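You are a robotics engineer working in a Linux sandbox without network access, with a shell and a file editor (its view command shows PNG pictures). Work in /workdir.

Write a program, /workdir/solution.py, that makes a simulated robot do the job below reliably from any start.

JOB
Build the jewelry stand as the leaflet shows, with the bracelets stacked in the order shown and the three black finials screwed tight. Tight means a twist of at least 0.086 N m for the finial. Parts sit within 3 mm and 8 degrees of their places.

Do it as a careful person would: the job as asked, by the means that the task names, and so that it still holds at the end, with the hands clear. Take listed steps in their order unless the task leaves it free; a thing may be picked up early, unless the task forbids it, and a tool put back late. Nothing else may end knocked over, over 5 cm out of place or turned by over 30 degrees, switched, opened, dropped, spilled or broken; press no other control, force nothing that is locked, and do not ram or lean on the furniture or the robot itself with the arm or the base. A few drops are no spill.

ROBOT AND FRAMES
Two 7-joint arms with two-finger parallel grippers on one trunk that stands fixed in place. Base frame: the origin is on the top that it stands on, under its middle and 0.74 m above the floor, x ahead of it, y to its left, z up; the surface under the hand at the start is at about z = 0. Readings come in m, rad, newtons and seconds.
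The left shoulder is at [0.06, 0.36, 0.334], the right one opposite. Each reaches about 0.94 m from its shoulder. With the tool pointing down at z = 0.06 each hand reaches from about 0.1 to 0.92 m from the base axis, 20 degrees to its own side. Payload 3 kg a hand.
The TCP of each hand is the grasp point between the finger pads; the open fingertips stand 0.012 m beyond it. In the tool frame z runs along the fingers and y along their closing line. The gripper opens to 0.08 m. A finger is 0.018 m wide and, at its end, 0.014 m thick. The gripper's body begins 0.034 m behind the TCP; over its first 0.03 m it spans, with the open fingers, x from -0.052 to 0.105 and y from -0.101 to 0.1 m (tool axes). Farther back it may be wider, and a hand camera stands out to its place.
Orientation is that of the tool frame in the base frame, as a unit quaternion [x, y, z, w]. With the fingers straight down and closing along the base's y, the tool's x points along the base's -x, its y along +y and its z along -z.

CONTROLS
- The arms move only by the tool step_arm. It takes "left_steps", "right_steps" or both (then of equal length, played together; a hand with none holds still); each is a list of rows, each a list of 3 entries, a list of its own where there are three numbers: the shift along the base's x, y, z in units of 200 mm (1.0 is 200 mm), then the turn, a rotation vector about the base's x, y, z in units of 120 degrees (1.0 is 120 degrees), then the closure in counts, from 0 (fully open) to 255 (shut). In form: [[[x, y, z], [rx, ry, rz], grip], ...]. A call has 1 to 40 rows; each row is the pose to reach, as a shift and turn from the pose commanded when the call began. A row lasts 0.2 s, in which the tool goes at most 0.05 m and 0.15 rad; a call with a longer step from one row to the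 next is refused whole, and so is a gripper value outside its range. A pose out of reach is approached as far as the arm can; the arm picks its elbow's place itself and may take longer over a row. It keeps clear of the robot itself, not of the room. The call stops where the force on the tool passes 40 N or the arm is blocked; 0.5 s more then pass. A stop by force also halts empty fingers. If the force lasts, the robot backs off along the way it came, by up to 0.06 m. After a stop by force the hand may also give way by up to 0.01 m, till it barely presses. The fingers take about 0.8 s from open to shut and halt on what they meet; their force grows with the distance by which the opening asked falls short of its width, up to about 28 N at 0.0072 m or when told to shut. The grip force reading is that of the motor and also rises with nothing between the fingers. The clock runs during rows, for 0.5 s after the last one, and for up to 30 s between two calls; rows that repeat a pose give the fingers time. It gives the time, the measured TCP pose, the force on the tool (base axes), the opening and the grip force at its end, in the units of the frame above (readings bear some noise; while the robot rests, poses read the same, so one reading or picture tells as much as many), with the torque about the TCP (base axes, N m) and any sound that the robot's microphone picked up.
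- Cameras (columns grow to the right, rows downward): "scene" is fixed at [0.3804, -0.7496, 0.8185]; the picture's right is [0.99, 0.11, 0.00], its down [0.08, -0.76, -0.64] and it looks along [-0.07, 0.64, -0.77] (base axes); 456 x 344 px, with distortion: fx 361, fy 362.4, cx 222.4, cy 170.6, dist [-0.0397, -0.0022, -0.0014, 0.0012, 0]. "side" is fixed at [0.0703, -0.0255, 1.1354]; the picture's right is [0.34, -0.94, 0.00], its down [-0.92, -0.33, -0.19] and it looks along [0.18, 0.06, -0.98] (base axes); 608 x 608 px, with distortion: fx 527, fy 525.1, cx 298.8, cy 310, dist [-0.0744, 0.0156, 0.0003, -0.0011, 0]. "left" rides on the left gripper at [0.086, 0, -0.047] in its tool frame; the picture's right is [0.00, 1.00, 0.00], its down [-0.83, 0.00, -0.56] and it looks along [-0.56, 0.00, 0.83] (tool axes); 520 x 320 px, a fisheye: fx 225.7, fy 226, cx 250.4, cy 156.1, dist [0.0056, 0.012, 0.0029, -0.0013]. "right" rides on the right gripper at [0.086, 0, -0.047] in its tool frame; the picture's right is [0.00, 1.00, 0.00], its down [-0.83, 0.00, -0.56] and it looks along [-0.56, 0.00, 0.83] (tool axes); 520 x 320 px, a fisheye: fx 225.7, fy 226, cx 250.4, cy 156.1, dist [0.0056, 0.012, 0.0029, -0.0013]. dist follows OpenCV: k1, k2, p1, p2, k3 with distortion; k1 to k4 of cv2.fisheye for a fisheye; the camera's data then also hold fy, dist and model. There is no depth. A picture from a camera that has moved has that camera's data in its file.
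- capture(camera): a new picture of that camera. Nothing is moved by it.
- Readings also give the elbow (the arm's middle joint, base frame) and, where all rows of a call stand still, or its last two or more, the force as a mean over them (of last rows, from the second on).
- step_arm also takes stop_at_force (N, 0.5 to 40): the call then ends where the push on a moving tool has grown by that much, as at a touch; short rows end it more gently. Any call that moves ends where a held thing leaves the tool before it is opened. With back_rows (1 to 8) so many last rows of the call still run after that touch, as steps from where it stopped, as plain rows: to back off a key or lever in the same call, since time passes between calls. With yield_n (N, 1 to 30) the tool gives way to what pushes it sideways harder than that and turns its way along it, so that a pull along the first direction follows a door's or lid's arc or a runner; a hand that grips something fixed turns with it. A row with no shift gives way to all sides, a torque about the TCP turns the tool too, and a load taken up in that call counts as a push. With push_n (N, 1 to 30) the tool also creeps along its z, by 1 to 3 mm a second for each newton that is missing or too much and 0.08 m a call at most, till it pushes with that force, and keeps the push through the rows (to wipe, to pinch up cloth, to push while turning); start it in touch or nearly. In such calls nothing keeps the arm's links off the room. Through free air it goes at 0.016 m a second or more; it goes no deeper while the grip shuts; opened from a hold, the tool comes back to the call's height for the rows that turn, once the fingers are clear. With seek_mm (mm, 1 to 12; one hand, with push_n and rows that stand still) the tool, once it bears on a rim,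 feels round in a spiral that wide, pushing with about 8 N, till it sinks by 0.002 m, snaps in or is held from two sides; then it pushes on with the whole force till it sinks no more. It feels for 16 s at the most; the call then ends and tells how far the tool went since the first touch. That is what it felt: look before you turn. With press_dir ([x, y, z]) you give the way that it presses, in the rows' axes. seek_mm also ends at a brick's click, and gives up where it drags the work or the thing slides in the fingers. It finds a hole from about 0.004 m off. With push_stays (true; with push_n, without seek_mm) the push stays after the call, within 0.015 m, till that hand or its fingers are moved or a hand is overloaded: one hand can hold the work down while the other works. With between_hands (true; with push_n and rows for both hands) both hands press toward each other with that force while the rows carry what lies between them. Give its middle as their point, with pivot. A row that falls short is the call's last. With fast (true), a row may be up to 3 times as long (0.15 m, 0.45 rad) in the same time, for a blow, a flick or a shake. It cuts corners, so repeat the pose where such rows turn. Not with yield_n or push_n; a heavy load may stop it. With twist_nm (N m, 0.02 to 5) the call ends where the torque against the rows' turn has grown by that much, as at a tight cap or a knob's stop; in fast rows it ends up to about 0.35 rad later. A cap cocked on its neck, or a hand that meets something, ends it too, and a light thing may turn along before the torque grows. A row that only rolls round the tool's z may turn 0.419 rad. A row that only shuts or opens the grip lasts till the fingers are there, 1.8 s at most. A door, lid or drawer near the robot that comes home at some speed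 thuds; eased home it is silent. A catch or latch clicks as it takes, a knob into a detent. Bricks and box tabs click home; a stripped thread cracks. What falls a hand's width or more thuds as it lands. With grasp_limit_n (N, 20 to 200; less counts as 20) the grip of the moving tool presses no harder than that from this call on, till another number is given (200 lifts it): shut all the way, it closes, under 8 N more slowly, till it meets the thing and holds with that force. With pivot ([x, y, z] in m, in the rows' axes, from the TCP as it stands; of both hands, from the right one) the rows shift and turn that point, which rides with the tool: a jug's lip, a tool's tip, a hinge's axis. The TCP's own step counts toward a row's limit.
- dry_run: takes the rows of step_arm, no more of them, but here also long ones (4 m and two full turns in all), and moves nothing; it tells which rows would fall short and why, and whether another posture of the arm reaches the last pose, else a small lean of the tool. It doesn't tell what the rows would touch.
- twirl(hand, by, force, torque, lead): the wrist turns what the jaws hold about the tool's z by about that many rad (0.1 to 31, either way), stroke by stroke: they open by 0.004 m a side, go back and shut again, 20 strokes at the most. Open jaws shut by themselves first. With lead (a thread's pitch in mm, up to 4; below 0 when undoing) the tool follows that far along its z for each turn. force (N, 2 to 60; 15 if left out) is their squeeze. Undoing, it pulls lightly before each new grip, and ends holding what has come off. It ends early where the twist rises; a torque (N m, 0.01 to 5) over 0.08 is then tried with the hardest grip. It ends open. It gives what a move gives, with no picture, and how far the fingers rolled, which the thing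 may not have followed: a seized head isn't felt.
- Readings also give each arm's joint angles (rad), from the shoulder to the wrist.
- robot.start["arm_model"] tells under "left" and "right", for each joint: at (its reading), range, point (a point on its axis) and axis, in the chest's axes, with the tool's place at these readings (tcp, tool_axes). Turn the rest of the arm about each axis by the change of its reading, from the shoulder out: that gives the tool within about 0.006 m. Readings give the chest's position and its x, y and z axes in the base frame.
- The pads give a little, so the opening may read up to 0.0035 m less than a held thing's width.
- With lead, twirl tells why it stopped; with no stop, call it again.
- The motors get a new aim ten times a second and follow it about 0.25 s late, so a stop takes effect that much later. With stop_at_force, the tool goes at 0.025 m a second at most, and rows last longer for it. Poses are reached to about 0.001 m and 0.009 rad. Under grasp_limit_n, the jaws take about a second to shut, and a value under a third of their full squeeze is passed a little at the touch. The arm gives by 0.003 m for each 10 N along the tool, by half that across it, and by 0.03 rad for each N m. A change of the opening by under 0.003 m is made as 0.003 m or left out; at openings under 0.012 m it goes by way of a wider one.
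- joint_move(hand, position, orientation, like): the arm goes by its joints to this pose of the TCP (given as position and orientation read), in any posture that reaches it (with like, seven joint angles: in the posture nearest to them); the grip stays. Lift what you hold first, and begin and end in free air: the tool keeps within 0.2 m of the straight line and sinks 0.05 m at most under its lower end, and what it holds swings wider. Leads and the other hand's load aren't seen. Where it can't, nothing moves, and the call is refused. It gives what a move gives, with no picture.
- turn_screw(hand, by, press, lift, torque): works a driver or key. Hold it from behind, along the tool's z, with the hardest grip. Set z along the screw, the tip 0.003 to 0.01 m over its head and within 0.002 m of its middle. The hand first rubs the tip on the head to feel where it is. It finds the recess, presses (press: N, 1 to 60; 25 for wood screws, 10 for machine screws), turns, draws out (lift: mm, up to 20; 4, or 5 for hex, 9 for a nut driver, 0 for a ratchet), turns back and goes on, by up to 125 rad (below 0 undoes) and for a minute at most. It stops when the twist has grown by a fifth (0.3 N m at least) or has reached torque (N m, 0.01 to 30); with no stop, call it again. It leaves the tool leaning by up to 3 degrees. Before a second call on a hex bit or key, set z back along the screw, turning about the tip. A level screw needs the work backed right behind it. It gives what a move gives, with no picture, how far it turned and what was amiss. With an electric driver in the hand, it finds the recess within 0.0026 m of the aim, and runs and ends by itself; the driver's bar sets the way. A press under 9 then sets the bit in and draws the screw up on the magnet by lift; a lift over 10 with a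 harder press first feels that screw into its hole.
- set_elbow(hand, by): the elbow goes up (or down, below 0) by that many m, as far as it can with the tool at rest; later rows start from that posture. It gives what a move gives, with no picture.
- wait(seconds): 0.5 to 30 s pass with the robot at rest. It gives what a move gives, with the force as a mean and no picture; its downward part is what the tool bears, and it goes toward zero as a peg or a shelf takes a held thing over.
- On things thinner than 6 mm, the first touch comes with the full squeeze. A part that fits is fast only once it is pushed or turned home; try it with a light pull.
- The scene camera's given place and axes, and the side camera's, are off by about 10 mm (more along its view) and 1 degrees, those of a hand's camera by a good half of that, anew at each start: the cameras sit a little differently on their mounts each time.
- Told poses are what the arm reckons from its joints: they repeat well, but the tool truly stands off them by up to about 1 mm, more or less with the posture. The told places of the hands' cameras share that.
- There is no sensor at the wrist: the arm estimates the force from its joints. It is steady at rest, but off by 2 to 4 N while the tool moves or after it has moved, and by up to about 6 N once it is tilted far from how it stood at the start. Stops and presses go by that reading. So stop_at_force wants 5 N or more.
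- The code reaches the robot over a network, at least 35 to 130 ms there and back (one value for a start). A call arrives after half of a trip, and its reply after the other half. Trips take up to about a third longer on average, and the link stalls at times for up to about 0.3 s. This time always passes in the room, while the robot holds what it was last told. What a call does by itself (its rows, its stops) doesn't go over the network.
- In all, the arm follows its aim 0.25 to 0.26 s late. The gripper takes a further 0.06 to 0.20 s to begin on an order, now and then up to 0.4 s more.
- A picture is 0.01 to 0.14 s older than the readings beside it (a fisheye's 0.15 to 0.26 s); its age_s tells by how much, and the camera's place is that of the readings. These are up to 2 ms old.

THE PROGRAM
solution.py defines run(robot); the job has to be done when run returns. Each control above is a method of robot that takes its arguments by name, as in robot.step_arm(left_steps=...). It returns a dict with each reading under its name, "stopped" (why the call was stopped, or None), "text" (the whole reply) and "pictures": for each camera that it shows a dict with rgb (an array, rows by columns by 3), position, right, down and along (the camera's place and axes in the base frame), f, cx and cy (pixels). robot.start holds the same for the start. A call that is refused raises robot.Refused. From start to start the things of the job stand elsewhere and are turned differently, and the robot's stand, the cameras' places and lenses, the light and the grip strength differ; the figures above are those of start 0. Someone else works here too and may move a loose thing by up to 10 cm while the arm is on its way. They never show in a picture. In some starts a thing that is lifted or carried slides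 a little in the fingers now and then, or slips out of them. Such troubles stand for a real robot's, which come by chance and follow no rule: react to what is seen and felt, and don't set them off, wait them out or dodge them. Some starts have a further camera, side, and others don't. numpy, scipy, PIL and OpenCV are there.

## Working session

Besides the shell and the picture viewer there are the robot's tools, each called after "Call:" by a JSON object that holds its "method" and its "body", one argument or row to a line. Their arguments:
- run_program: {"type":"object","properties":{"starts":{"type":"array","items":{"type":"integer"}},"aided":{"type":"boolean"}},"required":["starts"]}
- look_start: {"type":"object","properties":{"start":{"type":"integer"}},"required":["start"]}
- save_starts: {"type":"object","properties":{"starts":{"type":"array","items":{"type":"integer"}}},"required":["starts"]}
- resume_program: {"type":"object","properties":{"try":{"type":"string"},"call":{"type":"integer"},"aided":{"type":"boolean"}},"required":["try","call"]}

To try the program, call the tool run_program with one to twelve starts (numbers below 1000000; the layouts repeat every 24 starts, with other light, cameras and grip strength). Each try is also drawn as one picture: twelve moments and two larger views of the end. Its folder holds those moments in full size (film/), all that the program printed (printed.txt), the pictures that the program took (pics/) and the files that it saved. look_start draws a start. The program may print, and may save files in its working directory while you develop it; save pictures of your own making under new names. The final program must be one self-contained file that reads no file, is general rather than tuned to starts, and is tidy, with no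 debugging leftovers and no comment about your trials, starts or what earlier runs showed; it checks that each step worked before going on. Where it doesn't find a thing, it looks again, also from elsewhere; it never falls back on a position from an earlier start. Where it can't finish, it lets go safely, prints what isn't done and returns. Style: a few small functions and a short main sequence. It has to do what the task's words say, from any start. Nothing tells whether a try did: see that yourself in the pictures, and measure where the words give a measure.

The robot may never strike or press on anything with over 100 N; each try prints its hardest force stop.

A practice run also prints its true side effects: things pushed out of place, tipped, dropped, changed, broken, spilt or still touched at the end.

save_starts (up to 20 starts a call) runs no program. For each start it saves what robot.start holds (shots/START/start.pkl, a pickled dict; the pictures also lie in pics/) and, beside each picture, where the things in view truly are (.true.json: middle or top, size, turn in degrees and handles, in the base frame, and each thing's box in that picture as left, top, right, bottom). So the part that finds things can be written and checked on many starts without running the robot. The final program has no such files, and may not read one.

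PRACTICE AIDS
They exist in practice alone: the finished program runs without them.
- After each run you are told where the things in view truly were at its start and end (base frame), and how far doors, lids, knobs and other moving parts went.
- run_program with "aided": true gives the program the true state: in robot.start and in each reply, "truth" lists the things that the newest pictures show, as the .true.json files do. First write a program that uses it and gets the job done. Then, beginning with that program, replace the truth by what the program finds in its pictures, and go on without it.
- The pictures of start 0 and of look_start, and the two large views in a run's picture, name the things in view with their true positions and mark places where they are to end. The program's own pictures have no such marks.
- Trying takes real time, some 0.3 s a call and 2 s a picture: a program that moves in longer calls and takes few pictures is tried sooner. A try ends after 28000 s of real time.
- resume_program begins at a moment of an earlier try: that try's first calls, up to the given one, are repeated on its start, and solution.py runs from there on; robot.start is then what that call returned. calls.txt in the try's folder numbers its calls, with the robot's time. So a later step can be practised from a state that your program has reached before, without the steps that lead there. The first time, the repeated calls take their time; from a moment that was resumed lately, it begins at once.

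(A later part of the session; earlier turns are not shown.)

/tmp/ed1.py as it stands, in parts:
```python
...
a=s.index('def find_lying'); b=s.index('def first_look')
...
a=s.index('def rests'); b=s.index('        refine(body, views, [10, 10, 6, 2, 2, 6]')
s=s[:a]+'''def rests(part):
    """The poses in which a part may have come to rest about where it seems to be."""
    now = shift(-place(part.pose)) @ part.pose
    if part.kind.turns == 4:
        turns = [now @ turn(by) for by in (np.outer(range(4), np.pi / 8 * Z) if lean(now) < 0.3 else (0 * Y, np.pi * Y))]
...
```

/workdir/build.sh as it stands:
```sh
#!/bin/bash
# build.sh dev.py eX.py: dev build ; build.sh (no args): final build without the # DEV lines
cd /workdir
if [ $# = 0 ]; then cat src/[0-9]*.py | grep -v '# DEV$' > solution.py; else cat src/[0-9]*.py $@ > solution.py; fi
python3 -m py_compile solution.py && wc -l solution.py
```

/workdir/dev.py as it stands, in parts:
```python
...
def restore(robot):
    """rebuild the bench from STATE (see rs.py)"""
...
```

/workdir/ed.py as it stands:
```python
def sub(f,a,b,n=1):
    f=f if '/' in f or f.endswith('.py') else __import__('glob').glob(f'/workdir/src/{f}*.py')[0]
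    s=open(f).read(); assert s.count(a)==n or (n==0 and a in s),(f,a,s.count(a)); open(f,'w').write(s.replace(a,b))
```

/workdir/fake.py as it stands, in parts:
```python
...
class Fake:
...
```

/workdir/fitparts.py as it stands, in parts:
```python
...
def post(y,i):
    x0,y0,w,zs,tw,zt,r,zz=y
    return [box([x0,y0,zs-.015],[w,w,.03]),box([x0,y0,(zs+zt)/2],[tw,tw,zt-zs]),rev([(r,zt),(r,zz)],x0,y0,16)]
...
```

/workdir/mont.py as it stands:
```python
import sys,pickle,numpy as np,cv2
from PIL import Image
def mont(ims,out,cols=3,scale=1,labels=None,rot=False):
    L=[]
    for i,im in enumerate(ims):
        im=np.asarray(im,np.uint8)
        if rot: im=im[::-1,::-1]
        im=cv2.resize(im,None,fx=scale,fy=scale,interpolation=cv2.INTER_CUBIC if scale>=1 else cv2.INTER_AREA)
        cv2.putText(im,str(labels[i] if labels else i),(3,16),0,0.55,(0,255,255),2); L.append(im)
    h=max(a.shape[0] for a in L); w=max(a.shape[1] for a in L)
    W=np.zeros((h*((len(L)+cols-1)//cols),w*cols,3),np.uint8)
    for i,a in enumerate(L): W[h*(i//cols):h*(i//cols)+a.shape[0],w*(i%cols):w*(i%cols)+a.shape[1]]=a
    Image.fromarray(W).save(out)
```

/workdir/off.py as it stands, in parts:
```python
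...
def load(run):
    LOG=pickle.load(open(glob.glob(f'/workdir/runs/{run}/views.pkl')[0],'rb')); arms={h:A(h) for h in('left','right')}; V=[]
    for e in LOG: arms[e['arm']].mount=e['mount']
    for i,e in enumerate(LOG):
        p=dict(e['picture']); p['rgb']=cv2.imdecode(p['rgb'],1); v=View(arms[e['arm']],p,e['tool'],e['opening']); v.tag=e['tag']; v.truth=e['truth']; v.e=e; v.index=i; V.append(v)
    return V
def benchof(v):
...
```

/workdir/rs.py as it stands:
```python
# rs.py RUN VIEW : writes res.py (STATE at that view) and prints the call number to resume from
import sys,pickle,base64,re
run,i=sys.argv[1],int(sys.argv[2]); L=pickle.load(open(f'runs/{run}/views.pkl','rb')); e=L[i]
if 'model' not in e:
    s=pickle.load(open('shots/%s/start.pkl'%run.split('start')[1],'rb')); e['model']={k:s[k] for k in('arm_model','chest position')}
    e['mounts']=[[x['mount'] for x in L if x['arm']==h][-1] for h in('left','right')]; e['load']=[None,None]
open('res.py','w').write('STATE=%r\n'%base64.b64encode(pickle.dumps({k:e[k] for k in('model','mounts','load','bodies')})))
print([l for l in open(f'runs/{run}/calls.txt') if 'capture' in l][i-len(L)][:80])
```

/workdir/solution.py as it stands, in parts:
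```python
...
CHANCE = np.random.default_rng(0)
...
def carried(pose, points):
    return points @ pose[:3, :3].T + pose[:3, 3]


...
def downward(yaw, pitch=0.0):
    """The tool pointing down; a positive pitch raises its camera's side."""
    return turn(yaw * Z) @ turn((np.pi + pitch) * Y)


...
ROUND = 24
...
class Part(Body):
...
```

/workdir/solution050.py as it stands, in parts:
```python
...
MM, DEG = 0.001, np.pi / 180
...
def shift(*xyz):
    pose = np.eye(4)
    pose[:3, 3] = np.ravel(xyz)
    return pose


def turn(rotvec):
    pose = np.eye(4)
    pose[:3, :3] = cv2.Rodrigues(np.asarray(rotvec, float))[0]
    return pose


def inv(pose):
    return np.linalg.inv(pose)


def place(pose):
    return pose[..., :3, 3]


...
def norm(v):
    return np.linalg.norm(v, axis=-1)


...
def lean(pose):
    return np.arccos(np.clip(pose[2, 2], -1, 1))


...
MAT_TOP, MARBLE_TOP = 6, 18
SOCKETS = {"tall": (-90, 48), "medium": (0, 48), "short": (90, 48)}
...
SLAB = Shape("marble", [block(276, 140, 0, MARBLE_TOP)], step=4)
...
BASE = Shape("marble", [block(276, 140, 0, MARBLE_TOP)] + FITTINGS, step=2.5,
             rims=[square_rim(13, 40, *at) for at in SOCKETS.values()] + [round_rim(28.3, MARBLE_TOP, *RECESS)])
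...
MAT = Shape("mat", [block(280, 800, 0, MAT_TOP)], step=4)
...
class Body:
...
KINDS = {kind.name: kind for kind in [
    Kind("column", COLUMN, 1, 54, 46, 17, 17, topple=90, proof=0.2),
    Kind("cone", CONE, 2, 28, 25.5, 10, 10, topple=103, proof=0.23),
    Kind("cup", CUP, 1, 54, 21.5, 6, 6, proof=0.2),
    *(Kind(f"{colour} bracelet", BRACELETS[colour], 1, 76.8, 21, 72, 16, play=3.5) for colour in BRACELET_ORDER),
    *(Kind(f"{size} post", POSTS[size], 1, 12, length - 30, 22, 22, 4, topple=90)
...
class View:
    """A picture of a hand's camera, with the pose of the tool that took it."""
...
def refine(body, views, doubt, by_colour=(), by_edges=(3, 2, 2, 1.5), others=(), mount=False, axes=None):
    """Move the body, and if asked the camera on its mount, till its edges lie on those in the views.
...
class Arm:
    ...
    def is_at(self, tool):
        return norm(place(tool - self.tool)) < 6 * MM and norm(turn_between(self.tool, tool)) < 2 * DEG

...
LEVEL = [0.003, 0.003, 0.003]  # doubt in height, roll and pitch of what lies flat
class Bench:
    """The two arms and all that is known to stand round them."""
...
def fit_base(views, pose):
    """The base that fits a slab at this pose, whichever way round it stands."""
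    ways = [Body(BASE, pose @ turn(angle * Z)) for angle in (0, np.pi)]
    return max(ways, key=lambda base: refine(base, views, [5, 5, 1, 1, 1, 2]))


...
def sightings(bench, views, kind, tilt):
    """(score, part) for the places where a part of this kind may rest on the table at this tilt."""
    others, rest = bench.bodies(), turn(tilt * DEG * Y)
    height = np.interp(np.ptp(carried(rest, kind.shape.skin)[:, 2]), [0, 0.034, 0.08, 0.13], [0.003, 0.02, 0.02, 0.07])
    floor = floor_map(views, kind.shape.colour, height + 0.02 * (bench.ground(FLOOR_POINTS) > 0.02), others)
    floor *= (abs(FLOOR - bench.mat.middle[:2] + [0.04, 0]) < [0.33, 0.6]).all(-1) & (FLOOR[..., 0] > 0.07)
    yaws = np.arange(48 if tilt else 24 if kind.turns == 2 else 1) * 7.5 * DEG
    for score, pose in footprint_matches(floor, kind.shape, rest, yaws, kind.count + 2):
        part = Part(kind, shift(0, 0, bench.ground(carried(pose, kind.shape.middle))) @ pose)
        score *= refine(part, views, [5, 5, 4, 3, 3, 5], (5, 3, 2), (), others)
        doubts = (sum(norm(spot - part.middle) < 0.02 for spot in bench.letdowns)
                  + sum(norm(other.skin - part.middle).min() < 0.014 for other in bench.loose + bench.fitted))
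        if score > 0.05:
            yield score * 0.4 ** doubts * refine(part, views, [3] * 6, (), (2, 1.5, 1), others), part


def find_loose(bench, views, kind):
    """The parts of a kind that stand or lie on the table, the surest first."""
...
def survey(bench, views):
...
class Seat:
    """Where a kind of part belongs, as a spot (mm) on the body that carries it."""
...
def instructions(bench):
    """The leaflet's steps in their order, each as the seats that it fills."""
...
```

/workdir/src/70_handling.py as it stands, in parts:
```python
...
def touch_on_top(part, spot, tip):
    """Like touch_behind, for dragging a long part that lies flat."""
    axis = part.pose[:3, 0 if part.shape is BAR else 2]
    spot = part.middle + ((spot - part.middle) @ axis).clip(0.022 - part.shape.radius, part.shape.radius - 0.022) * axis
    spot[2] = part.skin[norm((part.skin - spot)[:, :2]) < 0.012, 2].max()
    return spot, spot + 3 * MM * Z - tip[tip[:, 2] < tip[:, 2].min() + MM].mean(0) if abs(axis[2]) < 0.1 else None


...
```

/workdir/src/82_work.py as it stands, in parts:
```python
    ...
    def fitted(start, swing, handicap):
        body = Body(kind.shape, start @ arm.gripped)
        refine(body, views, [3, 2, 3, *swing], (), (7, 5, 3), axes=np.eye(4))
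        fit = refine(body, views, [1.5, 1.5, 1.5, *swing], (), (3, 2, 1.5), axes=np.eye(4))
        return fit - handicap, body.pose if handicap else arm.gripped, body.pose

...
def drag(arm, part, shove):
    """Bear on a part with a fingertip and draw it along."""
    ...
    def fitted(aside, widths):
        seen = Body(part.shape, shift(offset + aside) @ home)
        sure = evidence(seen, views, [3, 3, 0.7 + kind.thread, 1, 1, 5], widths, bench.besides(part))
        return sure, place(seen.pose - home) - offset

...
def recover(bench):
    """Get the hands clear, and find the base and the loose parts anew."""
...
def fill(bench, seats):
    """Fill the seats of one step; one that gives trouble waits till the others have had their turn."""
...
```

View /workdir/v/a.png

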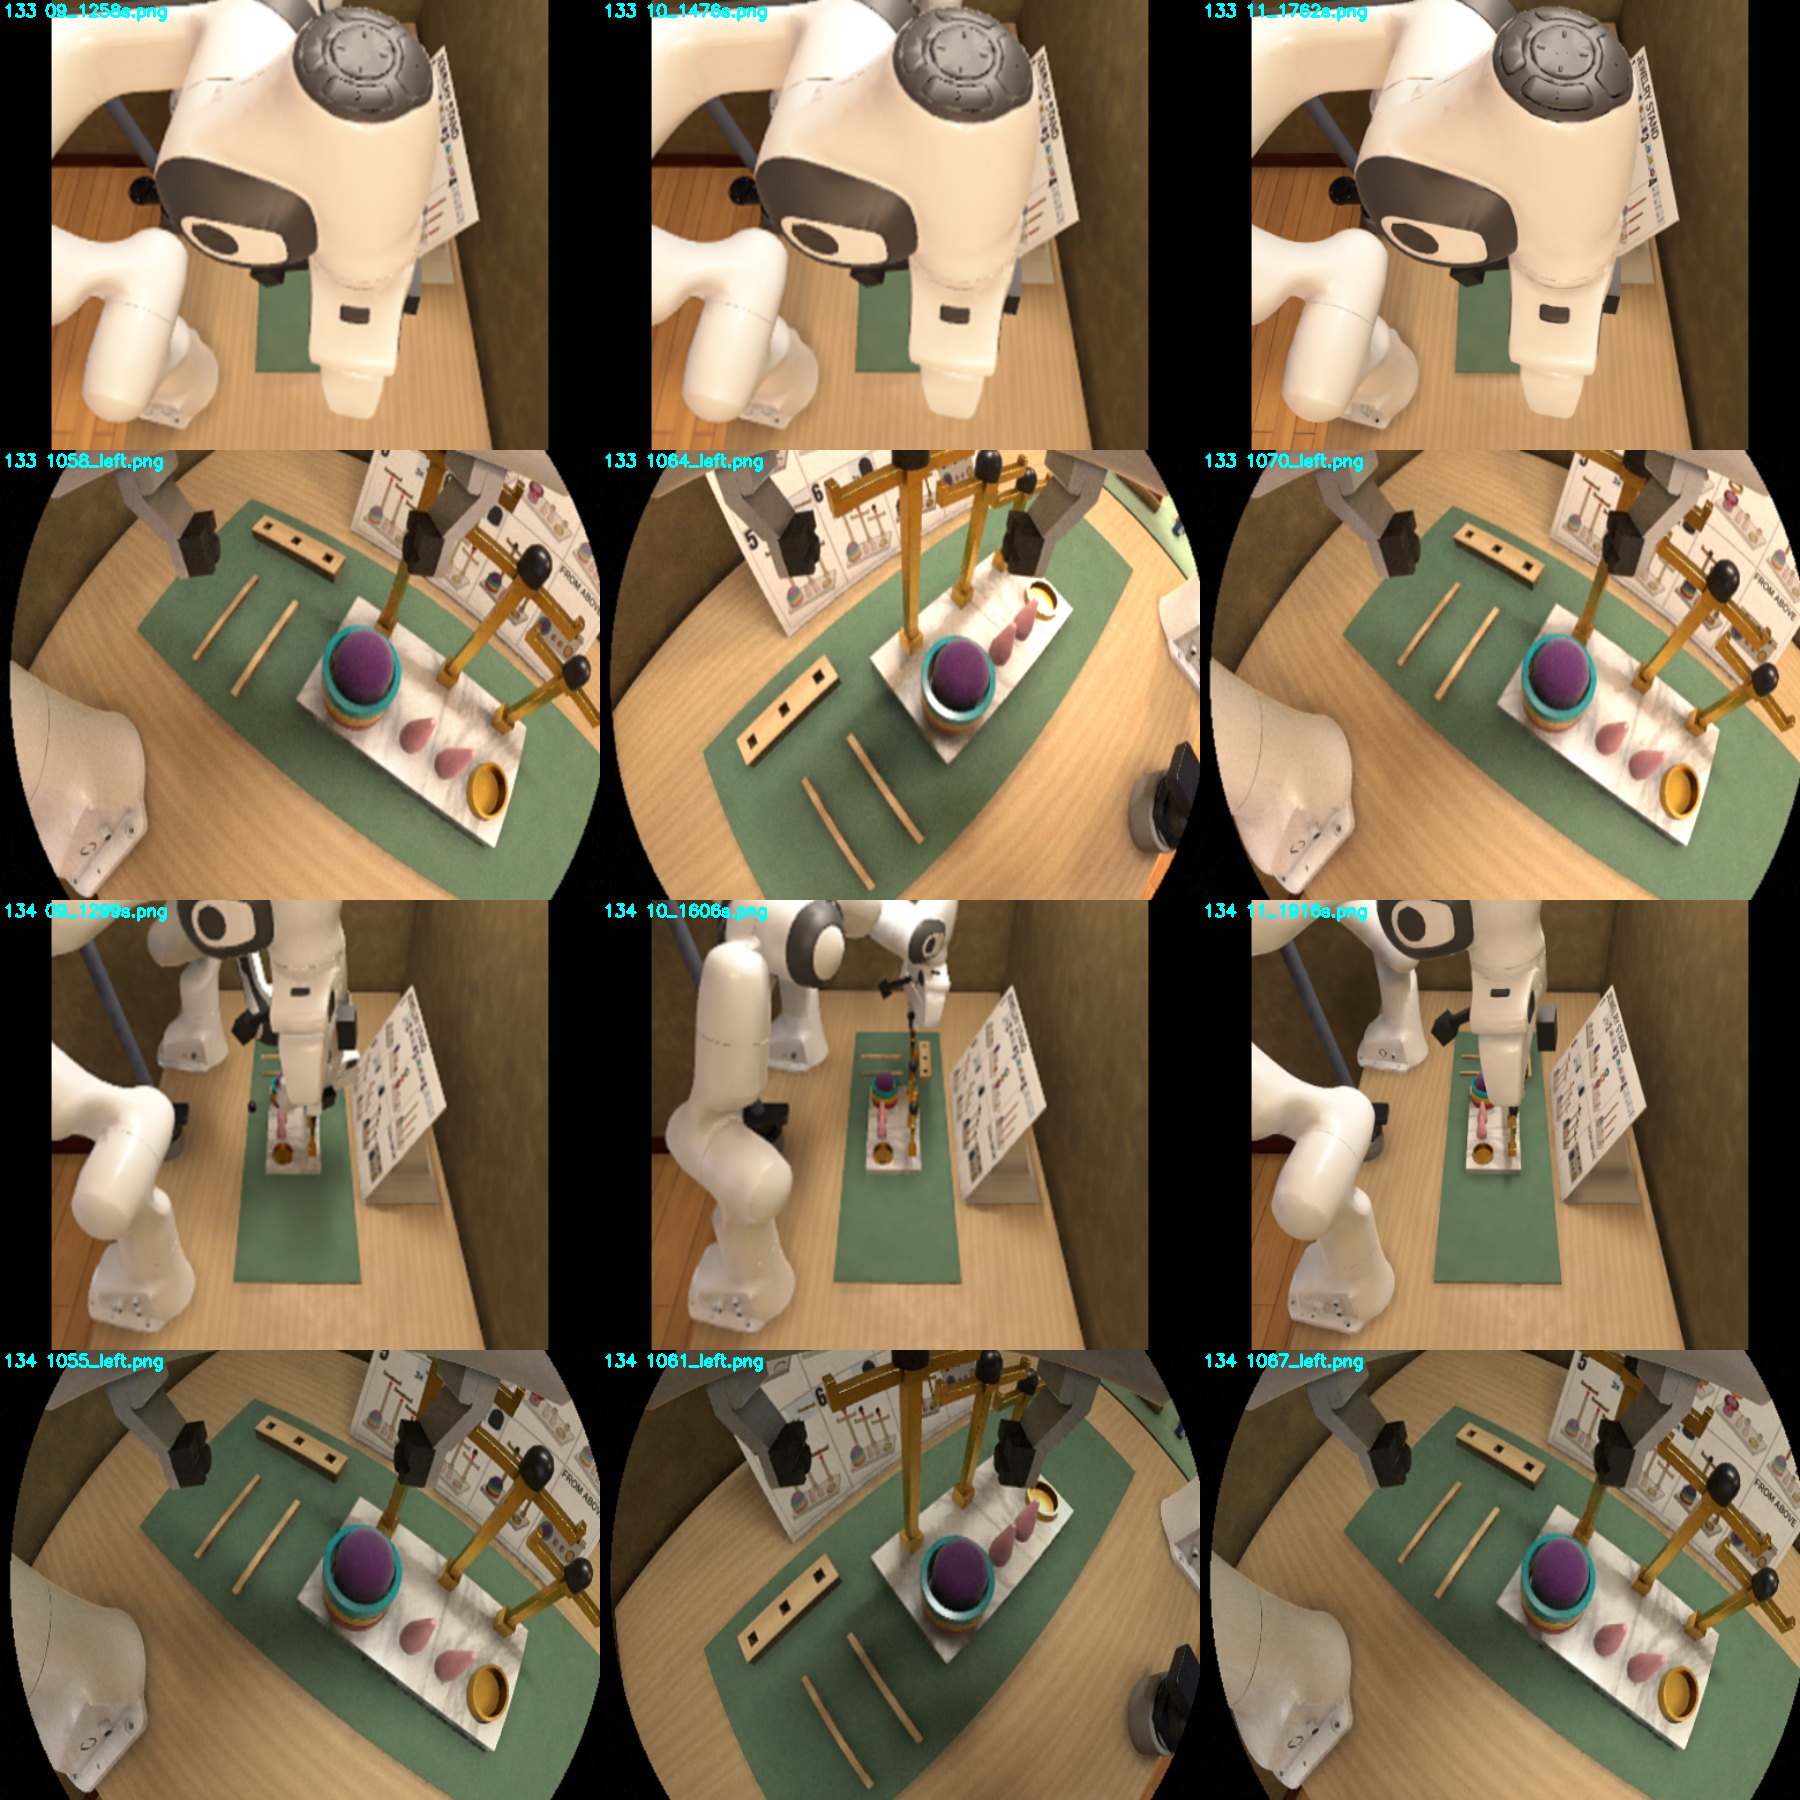

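```bash
cd /workdir; cat > t40.py <<'E'
from fake import *
import os,base64
from PIL import Image
r=Fake(127); b=Bench(r); arms={a.name:a for a in b.arms}; nom={h:a.mount.copy() for h,a in arms.items()}
def view(n):
    f=glob.glob(f'runs/050_start127/pics/{n:03d}_*.png')[0]; h=f.split('_')[-1][:-4]; p=json.load(open(f[:-3]+'json')); p['rgb']=np.array(Image.open(f).convert('RGB'))
    eye=np.eye(4); eye[:3]=np.transpose([p[k] for k in('right','down','along','position')])
    return View(arms[h],p,eye@inv(nom[h]),.08)
b.base=Body(BASE,shift(.346,0,.006)@turn(-np.pi/2*Z))
for ns in ((14,18,22,25,29),(34,38,41,45,48)):
    V=[view(n) for n in ns]; slab=Body(SLAB,b.base.pose)
    refine(slab,V,[20,20,2,2,2,5],(16,10,6,4),(),mount=True); b.base=fit_base(V,slab.pose)
    print(refine(b.base,V,[20,20,5,3,3,5],(),(4,3,2,2,1.5),mount=True),b.base.middle/MM)
V=[view(n) for n in (14,18,22,25,29,34,38,41,45,48,52,55,60,64,67,71)]
b.mat=Body(MAT,shift(.356,0,0)); refine(b.mat,V,[10,10,*LEVEL,2],(8,6,4),())
look_around=lambda b:[]
survey(b,V)
for p in b.loose: print(p.kind.name,p.middle/MM)
g=instructions(b); n=0
for seats in g:
    if seats[0].kind.name=='short post': break
    for s in seats:
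        p=next(p for p in b.loose if p.kind is s.kind); b.loose.remove(p); p.pose=s.home; b.fitted.append(p)
p=next(p for p in b.loose if p.kind.name=='short post')
p.pose=shift(.508,.045,.006)@turn(-98*DEG*Z)@turn(np.pi/2*Y)@shift(-p.shape.middle)
e=dict(model={k:r.start[k] for k in('arm_model','chest position')},mounts=[a.mount for a in b.arms],load=[None,None],
  bodies=[('mat',b.mat.pose,0),('base',b.base.pose,0),('leaflet',b.leaflets[0].pose,0)]+[(q.kind.name,q.pose,q in b.fitted) for q in b.loose+b.fitted])
open('res.py','w').write('STATE=%r\n'%base64.b64encode(pickle.dumps(e)))
print(place(b.leaflets[0].pose)/MM)
E
python3 t40.py 2>&1 | cut -c1-200; cat > e14.py <<'E'
@wrap
def run(robot):
    bench=restore(robot)
    seat=Seat(KINDS['short post'],bench.base,(*SOCKETS['short'],MARBLE_TOP))
    bench.leaflets[0].pose=shift(.02,0,0)@bench.leaflets[0].pose
    recover(bench)
    print([(p.kind.name,(p.middle/MM).round()) for p in bench.loose])
    fill(bench,[seat]); print('DONE',tr())
E
awk 'length>120 && !/# DEV$/' src/*.py
```

```text
0.8050200177499452 [346.   -0.8  26.2]
0.7898615723951247 [346.5  -1.   25.4]
recalibrated left [ 83.    5.  -39.8] [346.1  -0.8  25.9] -90.10343691098394
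recalibrated right [ 88.9   1.1 -44.9] [346.5  -0.9  25.4] -90.0301148445239
leaflet 0.60 [157.5   1.3  -1.1  -0.   -0.6   0.1]
  stock
  seen column 0.09 [ 386. -199.   40.] 3; 0.04 [ 388. -206.   27.] 93;
  seen cone 0.15 [451.  30.  35.] 1; 0.17 [403. 186.  35.] 1; 0.03 [411. 202.  22.] 93; 0.02 [472.  29.  13.] 103; 0.01 [457.  47.  17.] 93;
  seen cup 0.15 [ 308. -199.   15.] 1; 0.02 [ 121. -221.   11.] 6;
  seen red bracelet 0.15 [ 242. -348.   14.] 1;
  seen yellow bracelet 0.23 [ 127. -212.    7.] 0;
  seen teal bracelet 0.15 [ 430. -362.   14.] 1;
  seen bar 0.12 [228. -12.  14.] 2; 0.07 [484. 383.  15.] 6; 0.06 [328. 418.  12.] 1;
  seen finial 0.13 [490. 238.  17.] 1; 0.08 [273. 350.  17.] 1; 0.05 [386. 354.  17.] 1;
tall post [442.4 253.5 111. ]
medium post [442.6 308.5  91. ]
short post [442.2 198.5  71. ]
column [ 386.1 -199.1   40.2]
cone [402.5 186.2  34.6]
cone [451.3  30.   35. ]
cup [ 308.2 -199.1   15.2]
red bracelet [ 241.8 -348.2   14.1]
yellow bracelet [ 127.2 -212.1    7.3]
teal bracelet [ 430.  -362.2   14.4]
bar [228.  -11.9  14.1]
bar [483.7 383.2  15. ]
bar [328.  417.8  11.7]
finial [489.7 238.3  17.4]
finial [272.6 350.   16.9]
finial [385.8 353.7  17.2]
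[514.1   0.1  -1.1]
```

```bash
cd /workdir; python3 - <<'E'
from ed import sub
sub('82','''    if shove.drags:
        drag(arm, body, shove)
    elif clear:''','''    if shove.drags and arm.is_at(shove.tool):
        drag(arm, body, shove)
    elif clear:''')
E
./build.sh dev.py res.py e14.py
```

```text
2232 solution.py
```

Call:
{"method": "resume_program", "body": {
  "try": "050_start127",
  "call": 680,
  "aided": true
}}

```text
start 127: the program ran to its end; ended at 2517 s after 513 calls; force stops 0; side effects: none; picture: runs/052_start127/film.png
truly, at the start (base frame, m): marble base middle [0.346, 0.0, 0.026], turned -90.0 degrees; bracelet column middle [0.386, -0.198, 0.042], turned 130.0 degrees; resin bracelet middle [0.242, -0.347, 0.014], turned 60.0 degrees; resin bracelet middle [0.127, -0.211, 0.008], turned 59.0 degrees; resin bracelet middle [0.43, -0.361, 0.014], turned -128.0 degrees; ring cone middle [0.402, 0.187, 0.035], turned 14.0 degrees; ring cone middle [0.451, 0.031, 0.035], turned -55.0 degrees; earring cup middle [0.308, -0.198, 0.015], turned 0.0 degrees; tall brass post middle [0.441, 0.255, 0.111], turned -90.0 degrees; necklace bar middle [0.483, 0.384, 0.015], turned -35.0 degrees; medium brass post middle [0.441, 0.31, 0.091], turned -90.0 degrees; necklace bar middle [0.228, -0.011, 0.015], turned -102.0 degrees; short brass post middle [0.441, 0.2, 0.071], turned -90.0 degrees; necklace bar middle [0.328, 0.421, 0.009], turned 173.0 degrees; finial middle [0.489, 0.239, 0.018], turned 67.0 degrees; finial middle [0.385, 0.354, 0.018], turned -159.0 degrees
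truly, at the end (base frame, m): marble base middle [0.345, -0.002, 0.026], turned -90.0 degrees; bracelet column middle [0.319, 0.086, 0.06], turned 160.0 degrees; resin bracelet middle [0.319, 0.085, 0.032], turned -59.0 degrees; resin bracelet middle [0.319, 0.086, 0.048], turned 133.0 degrees; resin bracelet middle [0.319, 0.086, 0.064], turned 115.0 degrees; ring cone middle [0.313, -0.038, 0.053], turned 94.0 degrees; ring cone middle [0.313, 0.01, 0.053], turned -98.0 degrees; earring cup middle [0.317, -0.1, 0.027], turned 16.0 degrees; tall brass post middle [0.393, 0.088, 0.129], turned -90.0 degrees; necklace bar middle [0.483, 0.384, 0.015], turned -35.0 degrees; medium brass post middle [0.393, -0.002, 0.109], turned -180.0 degrees; necklace bar middle [0.228, -0.011, 0.015], turned -102.0 degrees; short brass post middle [0.393, -0.092, 0.089], turned 0.0 degrees; necklace bar middle [0.328, 0.421, 0.009], turned 173.0 degrees; finial middle [0.489, 0.239, 0.018], turned 67.0 degrees; finial middle [0.385, 0.354, 0.018], turned -159.0 degrees
```

```bash
cd /workdir; cut -c1-260 runs/052_start127/printed.txt | grep -v '^ *$' | head -150
```

```text
  base gain False [-0.26 -0.19  0.   -0.   -0.    0.02]
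  leaflet fit 0.83 [ -1.91 -10.41   2.32] [18.03 -7.47]
  stock shor -0.00 bar 0.47 bar 0.72 bar 0.73 fini 0.39 fini 0.54 fini 0.36
  seen short post 0.04 [394.  -1.  88.] 2; 0.02 [394.  89.  87.] 1; 0.05 [395. 121.  30.] 89; 0.02 [317. 420.   7.] 92; 0.02 [491. 379.  10.] 92;
[('bar', array([228., -12.,  14.])), ('bar', array([484., 383.,  15.])), ('bar', array([328., 418.,  12.])), ('finial', array([490., 238.,  17.])), ('finial', array([273., 350.,  17.])), ('finial', array([386., 354.,  17.])), ('short post', array([395., 121., 
short post right [395.13 120.74  30.16]
  settle v6 fit 0.34 lean 90.2 off flat 145.8 [396.62 122.06  25.89]
Trying again: the short post is not where it was.
  base gain False [-0.11 -0.23  0.   -0.   -0.   -0.06]
  leaflet fit 0.78 [ 0.08 -0.23 -0.  ] [18.1  -7.71]
  stock bar 0.58 bar 0.71 bar 0.74 fini 0.38 fini 0.57 fini 0.35
  seen short post 0.04 [394.  -1.  86.] 0; 0.06 [397. 120.  30.] 91; 0.02 [318. 419.   8.] 92; 0.01 [476. 389.  10.] 88;
short post left [397.39 119.82  29.58]
  settle v14 fit 0.57 lean 91.7 off flat 143.3 [396.79 121.09  30.66]
  hover v18 sure 0.15 pitch -23
  gripped [ 3.55  5.49  0.83  0.51 -0.15  1.87] [ 4.7 13.1 -0.5] 0.0243 False
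Trying again: the fingers missed the short post.
  base gain False [-0.49 -0.4   0.   -0.   -0.    0.02]
  leaflet fit 0.73 [ 0.1  -0.26  0.  ] [18.2  -7.97]
  stock bar 0.44 bar 0.77 bar 0.76 fini 0.39 fini 0.55 fini 0.36 shor 0.22
  seen short post 0.03 [394.  -3.  87.] 6; 0.01 [393.  98.  85.] 5; 0.02 [405. 108.  31.] 91; 0.02 [317. 420.   7.] 90; 0.02 [476. 389.  10.] 88;
short post right [394.15  -3.09  86.84]
  settle v25 fit 0.63 lean 0.5 off flat 4.1 [394.02  -0.63  84.4 ]
  shoves 0 cramp now 4.18
  shoves 0 cramp now 4.17
Trying again: the short post cannot be gripped where it lies.
  base gain False [ 0.06 -0.27  0.    0.   -0.   -0.08]
  leaflet fit 0.77 [-0.01 -0.18  0.04] [18.19 -8.1 ]
  stock bar 0.47 bar 0.73 bar 0.75 fini 0.39 fini 0.59 fini 0.36
  seen short post 0.02 [394.  -1.  88.] 0; 0.03 [394.  90.  86.] 1; 0.02 [408. 104.  31.] 90; 0.02 [338. 417.   8.] 89; 0.02 [493. 378.  10.] 93;
short post left [393.88  89.63  86.48]
  settle v35 fit 0.60 lean 0.3 off flat 3.9 [393.88  89.09  84.57]
  shoves 0 cramp now 4.30
  shoves 0 cramp now 4.25
Trying again: the short post cannot be gripped where it lies.
  base gain False [-0.44 -0.36  0.    0.    0.   -0.01]
  leaflet fit 0.75 [-0.01  0.42 -0.04] [18.18 -7.72]
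  stock bar 0.54 bar 0.73 bar 0.75 fini 0.39 fini 0.58 fini 0.37
  seen short post 0.02 [243.  -2.  71.] 11; 0.01 [392.   3.  87.] 6; 0.03 [235. -28.  72.] 11; 0.02 [402. 111.  32.] 89; 0.02 [318. 418.   9.] 92; 0.01 [492. 378.   9.] 91;
short post right [235.23 -27.75  71.95]
  settle v45 fit 0.34 lean 40.5 off flat 50.0 [305.39 -87.17  78.  ]
Trying again: the short post is not where it was.
  base gain False [-0.13 -0.29  0.   -0.   -0.   -0.02]
  leaflet fit 0.84 [-0.33 -0.9  -0.06] [17.86 -8.7 ]
  stock bar 0.46 bar 0.75 bar 0.77 fini 0.37 fini 0.57 fini 0.42
  seen short post 0.02 [317. 420.   7.] 90; 0.01 [404. 109.  30.] 89; 0.02 [492. 378.   9.] 91;
short post left [492.22 378.43   9.21]
  settle v55 fit 0.34 lean 84.9 off flat 137.2 [465.73 397.65  11.08]
Trying again: the short post is not where it was.
  base gain False [-0.36 -0.66  0.   -0.   -0.   -0.  ]
  leaflet fit 0.87 [-0.11 -0.02  0.04] [17.75 -8.67]
  stock bar 0.61 bar 0.72 bar 0.73 fini 0.37 fini 0.53 fini 0.40
  seen short post 0.03 [239.  19.  74.] 4; 0.01 [394.  88.  86.] 2; 0.05 [405. 106.  30.] 91; 0.02 [318. 419.   7.] 91; 0.02 [492. 379.   8.] 92;
short post right [405.14 106.29  29.54]
  settle v65 fit 0.64 lean 88.3 off flat 140.2 [405.07 109.09  29.09]
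  hover v69 sure 0.15 pitch -29
  gripped [-0.11  0.08  0.17 -0.19  0.03  0.09] [0.7 0.1 0. ] 0.0 False
Trying again: the fingers missed the short post.
  base gain False [-1.56 -1.99  0.    0.    0.    0.02]
  leaflet fit 0.78 [0.45 0.32 0.04] [18.19 -8.29]
  stock bar 0.64 bar 0.73 bar 0.66 fini 0.36 fini 0.52 fini 0.42 shor 0.30
short post left [405.07 109.09  29.09]
  settle v76 fit 0.60 lean 105.2 off flat 146.3 [434.85  94.05  24.21]
  hover v80 sure 0.30 pitch 1
  gripped [ 2.67  6.22 -0.4   0.12 -0.34 -1.62] [ 2.4 15.4  1.1] 0.0264 False
Trying again: the fingers missed the short post.
  base gain False [-1.48 -2.41  0.   -0.   -0.    0.09]
  leaflet fit 0.83 [-0.02 -0.51 -0.13] [18.18 -8.96]
  stock bar 0.51 bar 0.80 bar 0.73 fini 0.44 fini 0.57 fini 0.37 shor 0.58
short post left [434.85  94.05  24.21]
  settle v87 fit 0.60 lean 104.6 off flat 145.9 [436.13  90.08  24.09]
  hover v91 sure 0.28 pitch -23
  pushed True [17.72  0.67  0.2 ] [17.09  1.17  1.54] [-0.6  1.1  2.8]
short post right [436.13  90.08  24.09]
  settle v92 fit 0.55 lean 103.3 off flat 145.3 [434.75  92.61  23.63]
  hover v96 sure 0.15 pitch 41
  gripped [-0.1  -0.22 -1.11  0.04  0.01  0.27] [0.1 1.1 1.2] 0.0 False
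Trying again: the fingers missed the short post.
  base gain False [-1.44 -1.91  0.   -0.    0.    0.02]
  leaflet fit 0.71 [-3.47  1.18  0.22] [28.34 -7.4 ]
  stock bar 0.71 bar 0.75 bar 0.76 fini 0.40 fini 0.49 fini 0.43 shor 0.29
short post left [434.75  92.61  23.63]
  settle v103 fit 0.58 lean 89.8 off flat 140.8 [476.42  77.87  13.16]
  shoves 20 cramp now 3.70
  shoves 24 cramp now 3.68
  hover v107 sure 0.38 pitch 16
  dragged [31.94  1.94  0.  ] [32.75  2.3  -8.93] [1.5 1.3 3.7]
short post left [499.76  78.59  13.16]
  leaflet fit 0.84 [ 0.6  -0.95 -0.05] [28.94 -8.42]
  settle v108 fit 0.59 lean 87.6 off flat 140.3 [477.63  73.62  10.25]
  shoves 13 cramp now 3.78
  shoves 9 cramp now 3.67
  hover v112 sure 0.39 pitch 12
  dragged [ 4.64 31.66  0.  ] [ 6.25 31.44 -7.71] [-0.6 -3.9  9.1]
short post left [477.39  90.54  10.25]
  settle v113 fit 0.52 lean 89.5 off flat 142.0 [486.58 106.28  11.73]
  hover v117 sure 0.39 pitch -14
  gripped [ 0.   -0.18  0.22 -0.27 -0.1   0.08] [-1.1  0.6  0.1] 0.0111 False
  hold v118 fit 0.70 alt 0.63 w 11.1 [-0.74  0.05 -1.02  0.01  0.43  0.03] 
  hold v119 fit 0.75 alt 0.69 w 11.1 [-0.92  0.27 -1.29 -0.06  1.17 -0.16] 
  set down [ 280.15 -275.8    12.4 ] lean 91 0.7490641476687494
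short post left [ 280.15 -275.8    12.4 ]
  settle v120 fit 0.60 lean 89.4 off flat 142.1 [ 281.14 -278.09   11.55]
  hover v124 sure 0.17 pitch -22
  gripped [0.25 0.25 0.23 0.15 0.33 0.01] [-2.8  2.1  0. ] 0.0111 True
  hold v125 fit 0.56 alt 0.38 w 11.1 [-3.17 -0.64  0.01  0.01 -0.5   0.12] 
  hold v126 fit 0.56 alt 0.51 w 11.1 [-4.41 -0.05  0.1  -0.14 -0.81 -0.28] 
  carrier fit 0.64 [-2.76 -2.31 -0.16] v126
  peck left -4.2 [ 1.5 -0.2  0.7] [-0.44  0.34 -4.22 -0.19 -0.34  0.14]
  carrier fit 0.66 [-2.64 -1.67 -0.24] v128
  seated v128 sure 0.16 [ 0.52 -2.76 -0.07] post(393,-92,89 y0 t0)
DONE base(345,-2,26 y-90 t0) column(319,86,60 y160 t0) bracelet(319,85,32 y-59 t0) bracelet(319,86,48 y133 t0) bracelet(319,86,64 y115 t0) cone(313,-38,53 y94 t0) cone(313,10,53 y-98 t0) cup(317,-100,27 y16 t0) post(393,88,129 y-90 t0) bar(483,384,15 y-35 t0) 
real 1842 s cpu 743 s views 129
```

```bash
cd /workdir; python3 - <<'E'
from ed import sub
sub('60','''        if score > 0.05:
''','''        taken = any(other.shape.colour == kind.shape.colour and norm(place(other.pose - part.pose)[:2]) < 6 * MM
                    for other in bench.fitted if lean(part.pose) < 0.3)
        if score > 0.05 and not taken:
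''')
E
cat > t41.py <<'E'
from off import *
UNITS=np.array([MM]*3+[DEG]*3)
V=load('052_start127')
for a in (19,29,39,49):
    vs=V[a:a+6]; b=benchof(vs[-1]); b.whim=0; b.loose=[p for p in b.loose if p.kind.name!='short post']
    print(a,[(p.middle/MM).round() for p in find_loose(b,vs,KINDS['short post'])][:1])
E
time python3 t41.py; sed -n 1,49p src/15_kinds.py
```

```text
  seen short post 0.03 [394.  -3.  87.] 6; 0.01 [393.  98.  85.] 5; 0.05 [405. 108.  31.] 91; 0.02 [317. 420.   7.] 90; 0.02 [476. 389.  10.] 88;
19 [array([405., 108.,  31.])]
  seen short post 0.02 [408. 104.  31.] 90; 0.02 [338. 417.   8.] 89; 0.02 [493. 378.  10.] 93;
29 [array([408., 104.,  31.])]
  seen short post 0.02 [243.  -2.  71.] 11; 0.02 [392.   3.  87.] 6; 0.03 [235. -28.  72.] 11; 0.05 [402. 111.  32.] 89; 0.02 [318. 418.   9.] 92; 0.01 [492. 378.   9.] 91;
39 [array([402., 111.,  32.])]
  seen short post 0.02 [317. 420.   7.] 90; 0.03 [404. 109.  30.] 89; 0.02 [492. 378.   9.] 91;
49 [array([404., 109.,  30.])]
@dataclass(eq=False)
class Kind:
    """A sort of part. Heights are in mm over its foot."""
    name: str
    shape: Shape
    count: int
    width: float  # between the pads
    grip: float  # height at which it is held
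    entry: float  # height over its seat at which it first meets it
    snug: float  # height over its seat from which on it must be in line with it
    turns: int = ROUND  # the ways round in which it fits its seat
    small: bool = False  # its pose in the fingers does not show well, so it has to be taken standing flat
    thread: float = 0  # how far it is screwed down
    play: float = 0  # how far off the middle of its seat it can lie
    topple: float = 0  # by how many degrees it can fall over, if it is taller than wide
    proof: float = 0.11  # the evidence by which it counts as seen in its place

    @property
    def steady(self):
        """The lean from which it comes back on its foot."""
        return min(0.6, 0.65 * self.width * MM / self.shape.middle[2])


KINDS = {kind.name: kind for kind in [
    Kind("column", COLUMN, 1, 54, 46, 17, 17, topple=90, proof=0.2),
    Kind("cone", CONE, 2, 28, 25.5, 10, 10, topple=103, proof=0.23),
    Kind("cup", CUP, 1, 54, 21.5, 6, 6, proof=0.2),
    *(Kind(f"{colour} bracelet", BRACELETS[colour], 1, 76.8, 21, 72, 16, play=3.5) for colour in BRACELET_ORDER),
    *(Kind(f"{size} post", POSTS[size], 1, 12, length - 30, 22, 22, 4, topple=90)
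      for size, length in POST_LENGTHS.items()),
    Kind("bar", BAR, 3, 18, 13.5, 19, 10, 2, small=True),
    Kind("finial", FINIAL, 3, 23.8, 19.5, 9, 9, small=True, thread=4.8)]}


class Part(Body):
    def __init__(self, kind, pose):
        super().__init__(kind.shape, pose)
        self.kind, self.moves, self.fallen, self.seat = kind, 0, False, None

    @property
    def rolled(self):
        """Whether this is a bar that lies on its side or back."""
        return self.shape is BAR and lean(self.pose) > 1.1

    @property
    def toppled(self):
        return self.kind.topple and lean(self.pose) > self.kind.steady


real	0m20.297s
user	0m23.614s
sys	0m1.239s
```

```bash
cd /workdir; python3 - <<'E'
from ed import sub
sub('60','''        taken = any(other.shape.colour == kind.shape.colour and norm(place(other.pose - part.pose)[:2]) < 6 * MM
                    for other in bench.fitted if lean(part.pose) < 0.3)
        if score > 0.05 and not taken:
''','''        if score > 0.05 and (tilt or not any(norm((post.middle - part.middle)[:2]) < 0.014 for post in posts)):
''')
sub('60','''    others, rest = bench.bodies(), turn(tilt * DEG * Y)
''','''    others, rest = bench.bodies(), turn(tilt * DEG * Y)
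    posts = [part for part in bench.fitted if part.kind.turns == kind.turns == 4]  # these pass for shorter ones
''')
E
python3 t41.py; ./build.sh; awk 'length>120' solution.py; grep -n "DEV\|print(" solution.py; python3 -m pyflakes solution.py 2>&1 | head; diff solution050.py solution.py; rm -rf good053; cp -r src good053; cp solution.py solution053.py
```

```text
  seen short post 0.05 [405. 108.  31.] 91; 0.02 [317. 420.   7.] 90; 0.02 [476. 389.  10.] 88;
19 [array([405., 108.,  31.])]
  seen short post 0.02 [408. 104.  31.] 90; 0.02 [338. 417.   8.] 89; 0.02 [493. 378.  10.] 93;
29 [array([408., 104.,  31.])]
  seen short post 0.02 [243.  -2.  71.] 11; 0.03 [235. -28.  72.] 11; 0.05 [402. 111.  32.] 89; 0.02 [318. 418.   9.] 92; 0.01 [492. 378.   9.] 91;
39 [array([402., 111.,  32.])]
  seen short post 0.02 [317. 420.   7.] 90; 0.03 [404. 109.  30.] 89; 0.02 [492. 378.   9.] 91;
49 [array([404., 109.,  30.])]
2144 solution.py
931:            print(f"Trying again: {trouble}.")
940:        print(f"Not done: {trouble}.")
2069:        print(f"Not done: the finial on the {seat.carrier.kind.name} did not come tight.")
2104:            print(f"Trying again: {trouble}.")
2142:        print(f"Not done: {trouble}. Still to be fitted: {', '.join(left) or 'nothing'}.")
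python3.13: No module named pyflakes
1080a1081
>     posts = [part for part in bench.fitted if part.kind.turns == kind.turns == 4]  # these pass for shorter ones
1090c1091
<         if score > 0.05:
---
>         if score > 0.05 and (tilt or not any(norm((post.middle - part.middle)[:2]) < 0.014 for post in posts)):
1277a1279
>     drags: bool = False  # the fingertip bears on the part's top instead of its side
1498a1501,1517
> def touch_behind(bench, part, spot, way, tip):
>     """Where a push near a spot meets a part, and where the tool starts if the corners of its tip get low enough."""
>     lane = part.skin[abs(np.cross(part.skin - spot, way)[:, 2]) < 4 * MM]
>     spot = lane[(lane @ way).argmin()]
>     start = spot - tip.mean(0) - (((tip - tip.mean(0)) @ way).max() + SHOVE) * way
>     start[2] = max(bench.ground(start + tip).max(), lane[:, 2].max() - 0.018) + 2 * MM - tip[:, 2].min()
>     return spot, start if (start + tip)[:, 2].min() < lane[:, 2].max() - 3 * MM else None
> 
> 
> def touch_on_top(part, spot, tip):
>     """Like touch_behind, for dragging a long part that lies flat."""
>     axis = part.pose[:3, 0 if part.shape is BAR else 2]
>     spot = part.middle + ((spot - part.middle) @ axis).clip(0.022 - part.shape.radius, part.shape.radius - 0.022) * axis
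>     spot[2] = part.skin[norm((part.skin - spot)[:, :2]) < 0.012, 2].max()
>     return spot, spot + 3 * MM * Z - tip[tip[:, 2] < tip[:, 2].min() + MM].mean(0) if abs(axis[2]) < 0.1 else None
> 
> 
1504,1505d1522
<     lane = part.skin[abs(np.cross(part.skin - spot, way)[:, 2]) < 4 * MM]
<     spot = lane[(lane @ way).argmin()]
1508,1511c1525,1527
<     start = spot - tip.mean(0) - (((tip - tip.mean(0)) @ way).max() + SHOVE) * way
<     start[2] = max(room.bench.ground(start + tip).max(), lane[:, 2].max() - 0.018) + 2 * MM - tip[:, 2].min()
<     tool, shove = shift(start) @ tool, None
<     if (start + tip)[:, 2].min() < lane[:, 2].max() - 3 * MM and room.hand_gap(tool, opening, True) > 2 * MM:
---
>     drags, shove = part.kind.turns != ROUND and CHANCE.random() < 0.5, None
>     spot, start = touch_on_top(part, spot, tip) if drags else touch_behind(room.bench, part, spot, way, tip)
>     if start is not None and room.hand_gap(shift(start) @ tool, opening, True) > 2 * MM:
1513c1529
<             if room.hand_gap(shift(push) @ tool, opening, True) < 2 * MM:
---
>             if room.hand_gap(shift(start + push) @ tool, opening, True) < 2 * MM:
1515c1531
<             shove = Shove(tool, opening, push, pose) if norm(push) > 3.5 * SHOVE else None
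---
>             shove = Shove(shift(start) @ tool, opening, push, pose, drags) if norm(push) > 3.5 * SHOVE else None
1750a1767,1775
> def drag(arm, part, shove):
>     """Bear on a part with a fingertip and draw it along."""
>     steps = np.outer(np.linspace(-0.2, 1, 40).clip(0), np.r_[shove.push, 0, 0, 0])
>     if not arm.steps(steps, push_n=8, press_dir=[0, 0, -1])["stopped"]:
>         part.pose = shove.pose
>     arm.slide(shift(8 * MM * Z) @ arm.tool, 4 * MM, stop_at_force=15)
>     arm.slide(shift(2 * MM * Z) @ shove.tool, 8 * MM, stop_at_force=9)
> 
> 
1756c1781,1784
<     if not arm.slide(shove.tool, 4 * MM, stop_at_force=9)["stopped"]:
---
>     clear = not arm.slide(shove.tool, 4 * MM, stop_at_force=9)["stopped"]
>     if shove.drags and arm.is_at(shove.tool):
>         drag(arm, body, shove)
>     elif clear:
```

```bash
cd /workdir; cat > t42.py <<'E'
from off import *
worst=0; n=0
tip=carried(downward(.3,.2),np.array(list(product((-0.009,0.009),(.007,.021),(0.012,0)))))
for k in KINDS.values():
    if k.turns==ROUND: continue
    for i in range(1500):
        R=np.eye(4); R[:3,:3]=Rotation.random().as_matrix()
        if i%2: R=turn(CHANCE.uniform(0,6.3)*Z)@turn(np.pi/2*CHANCE.integers(4)*Y)@turn(np.pi/2*CHANCE.integers(4)*X)
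        p=Part(k,shift(.3,.1,.05)@R); s,st=touch_on_top(p,CHANCE.choice(p.skin),tip); n+=st is not None
        worst=max(worst,norm((p.skin-s)[:,:2]).min())
    print(k.name,worst/MM,n)
E
python3 t42.py; cmp solution.py solution053.py && echo final
```

```text
tall post 2.170206399797008 642
medium post 2.2721061976337067 1287
short post 2.2721061976337067 1926
bar 2.2721061976337067 2383
final
```

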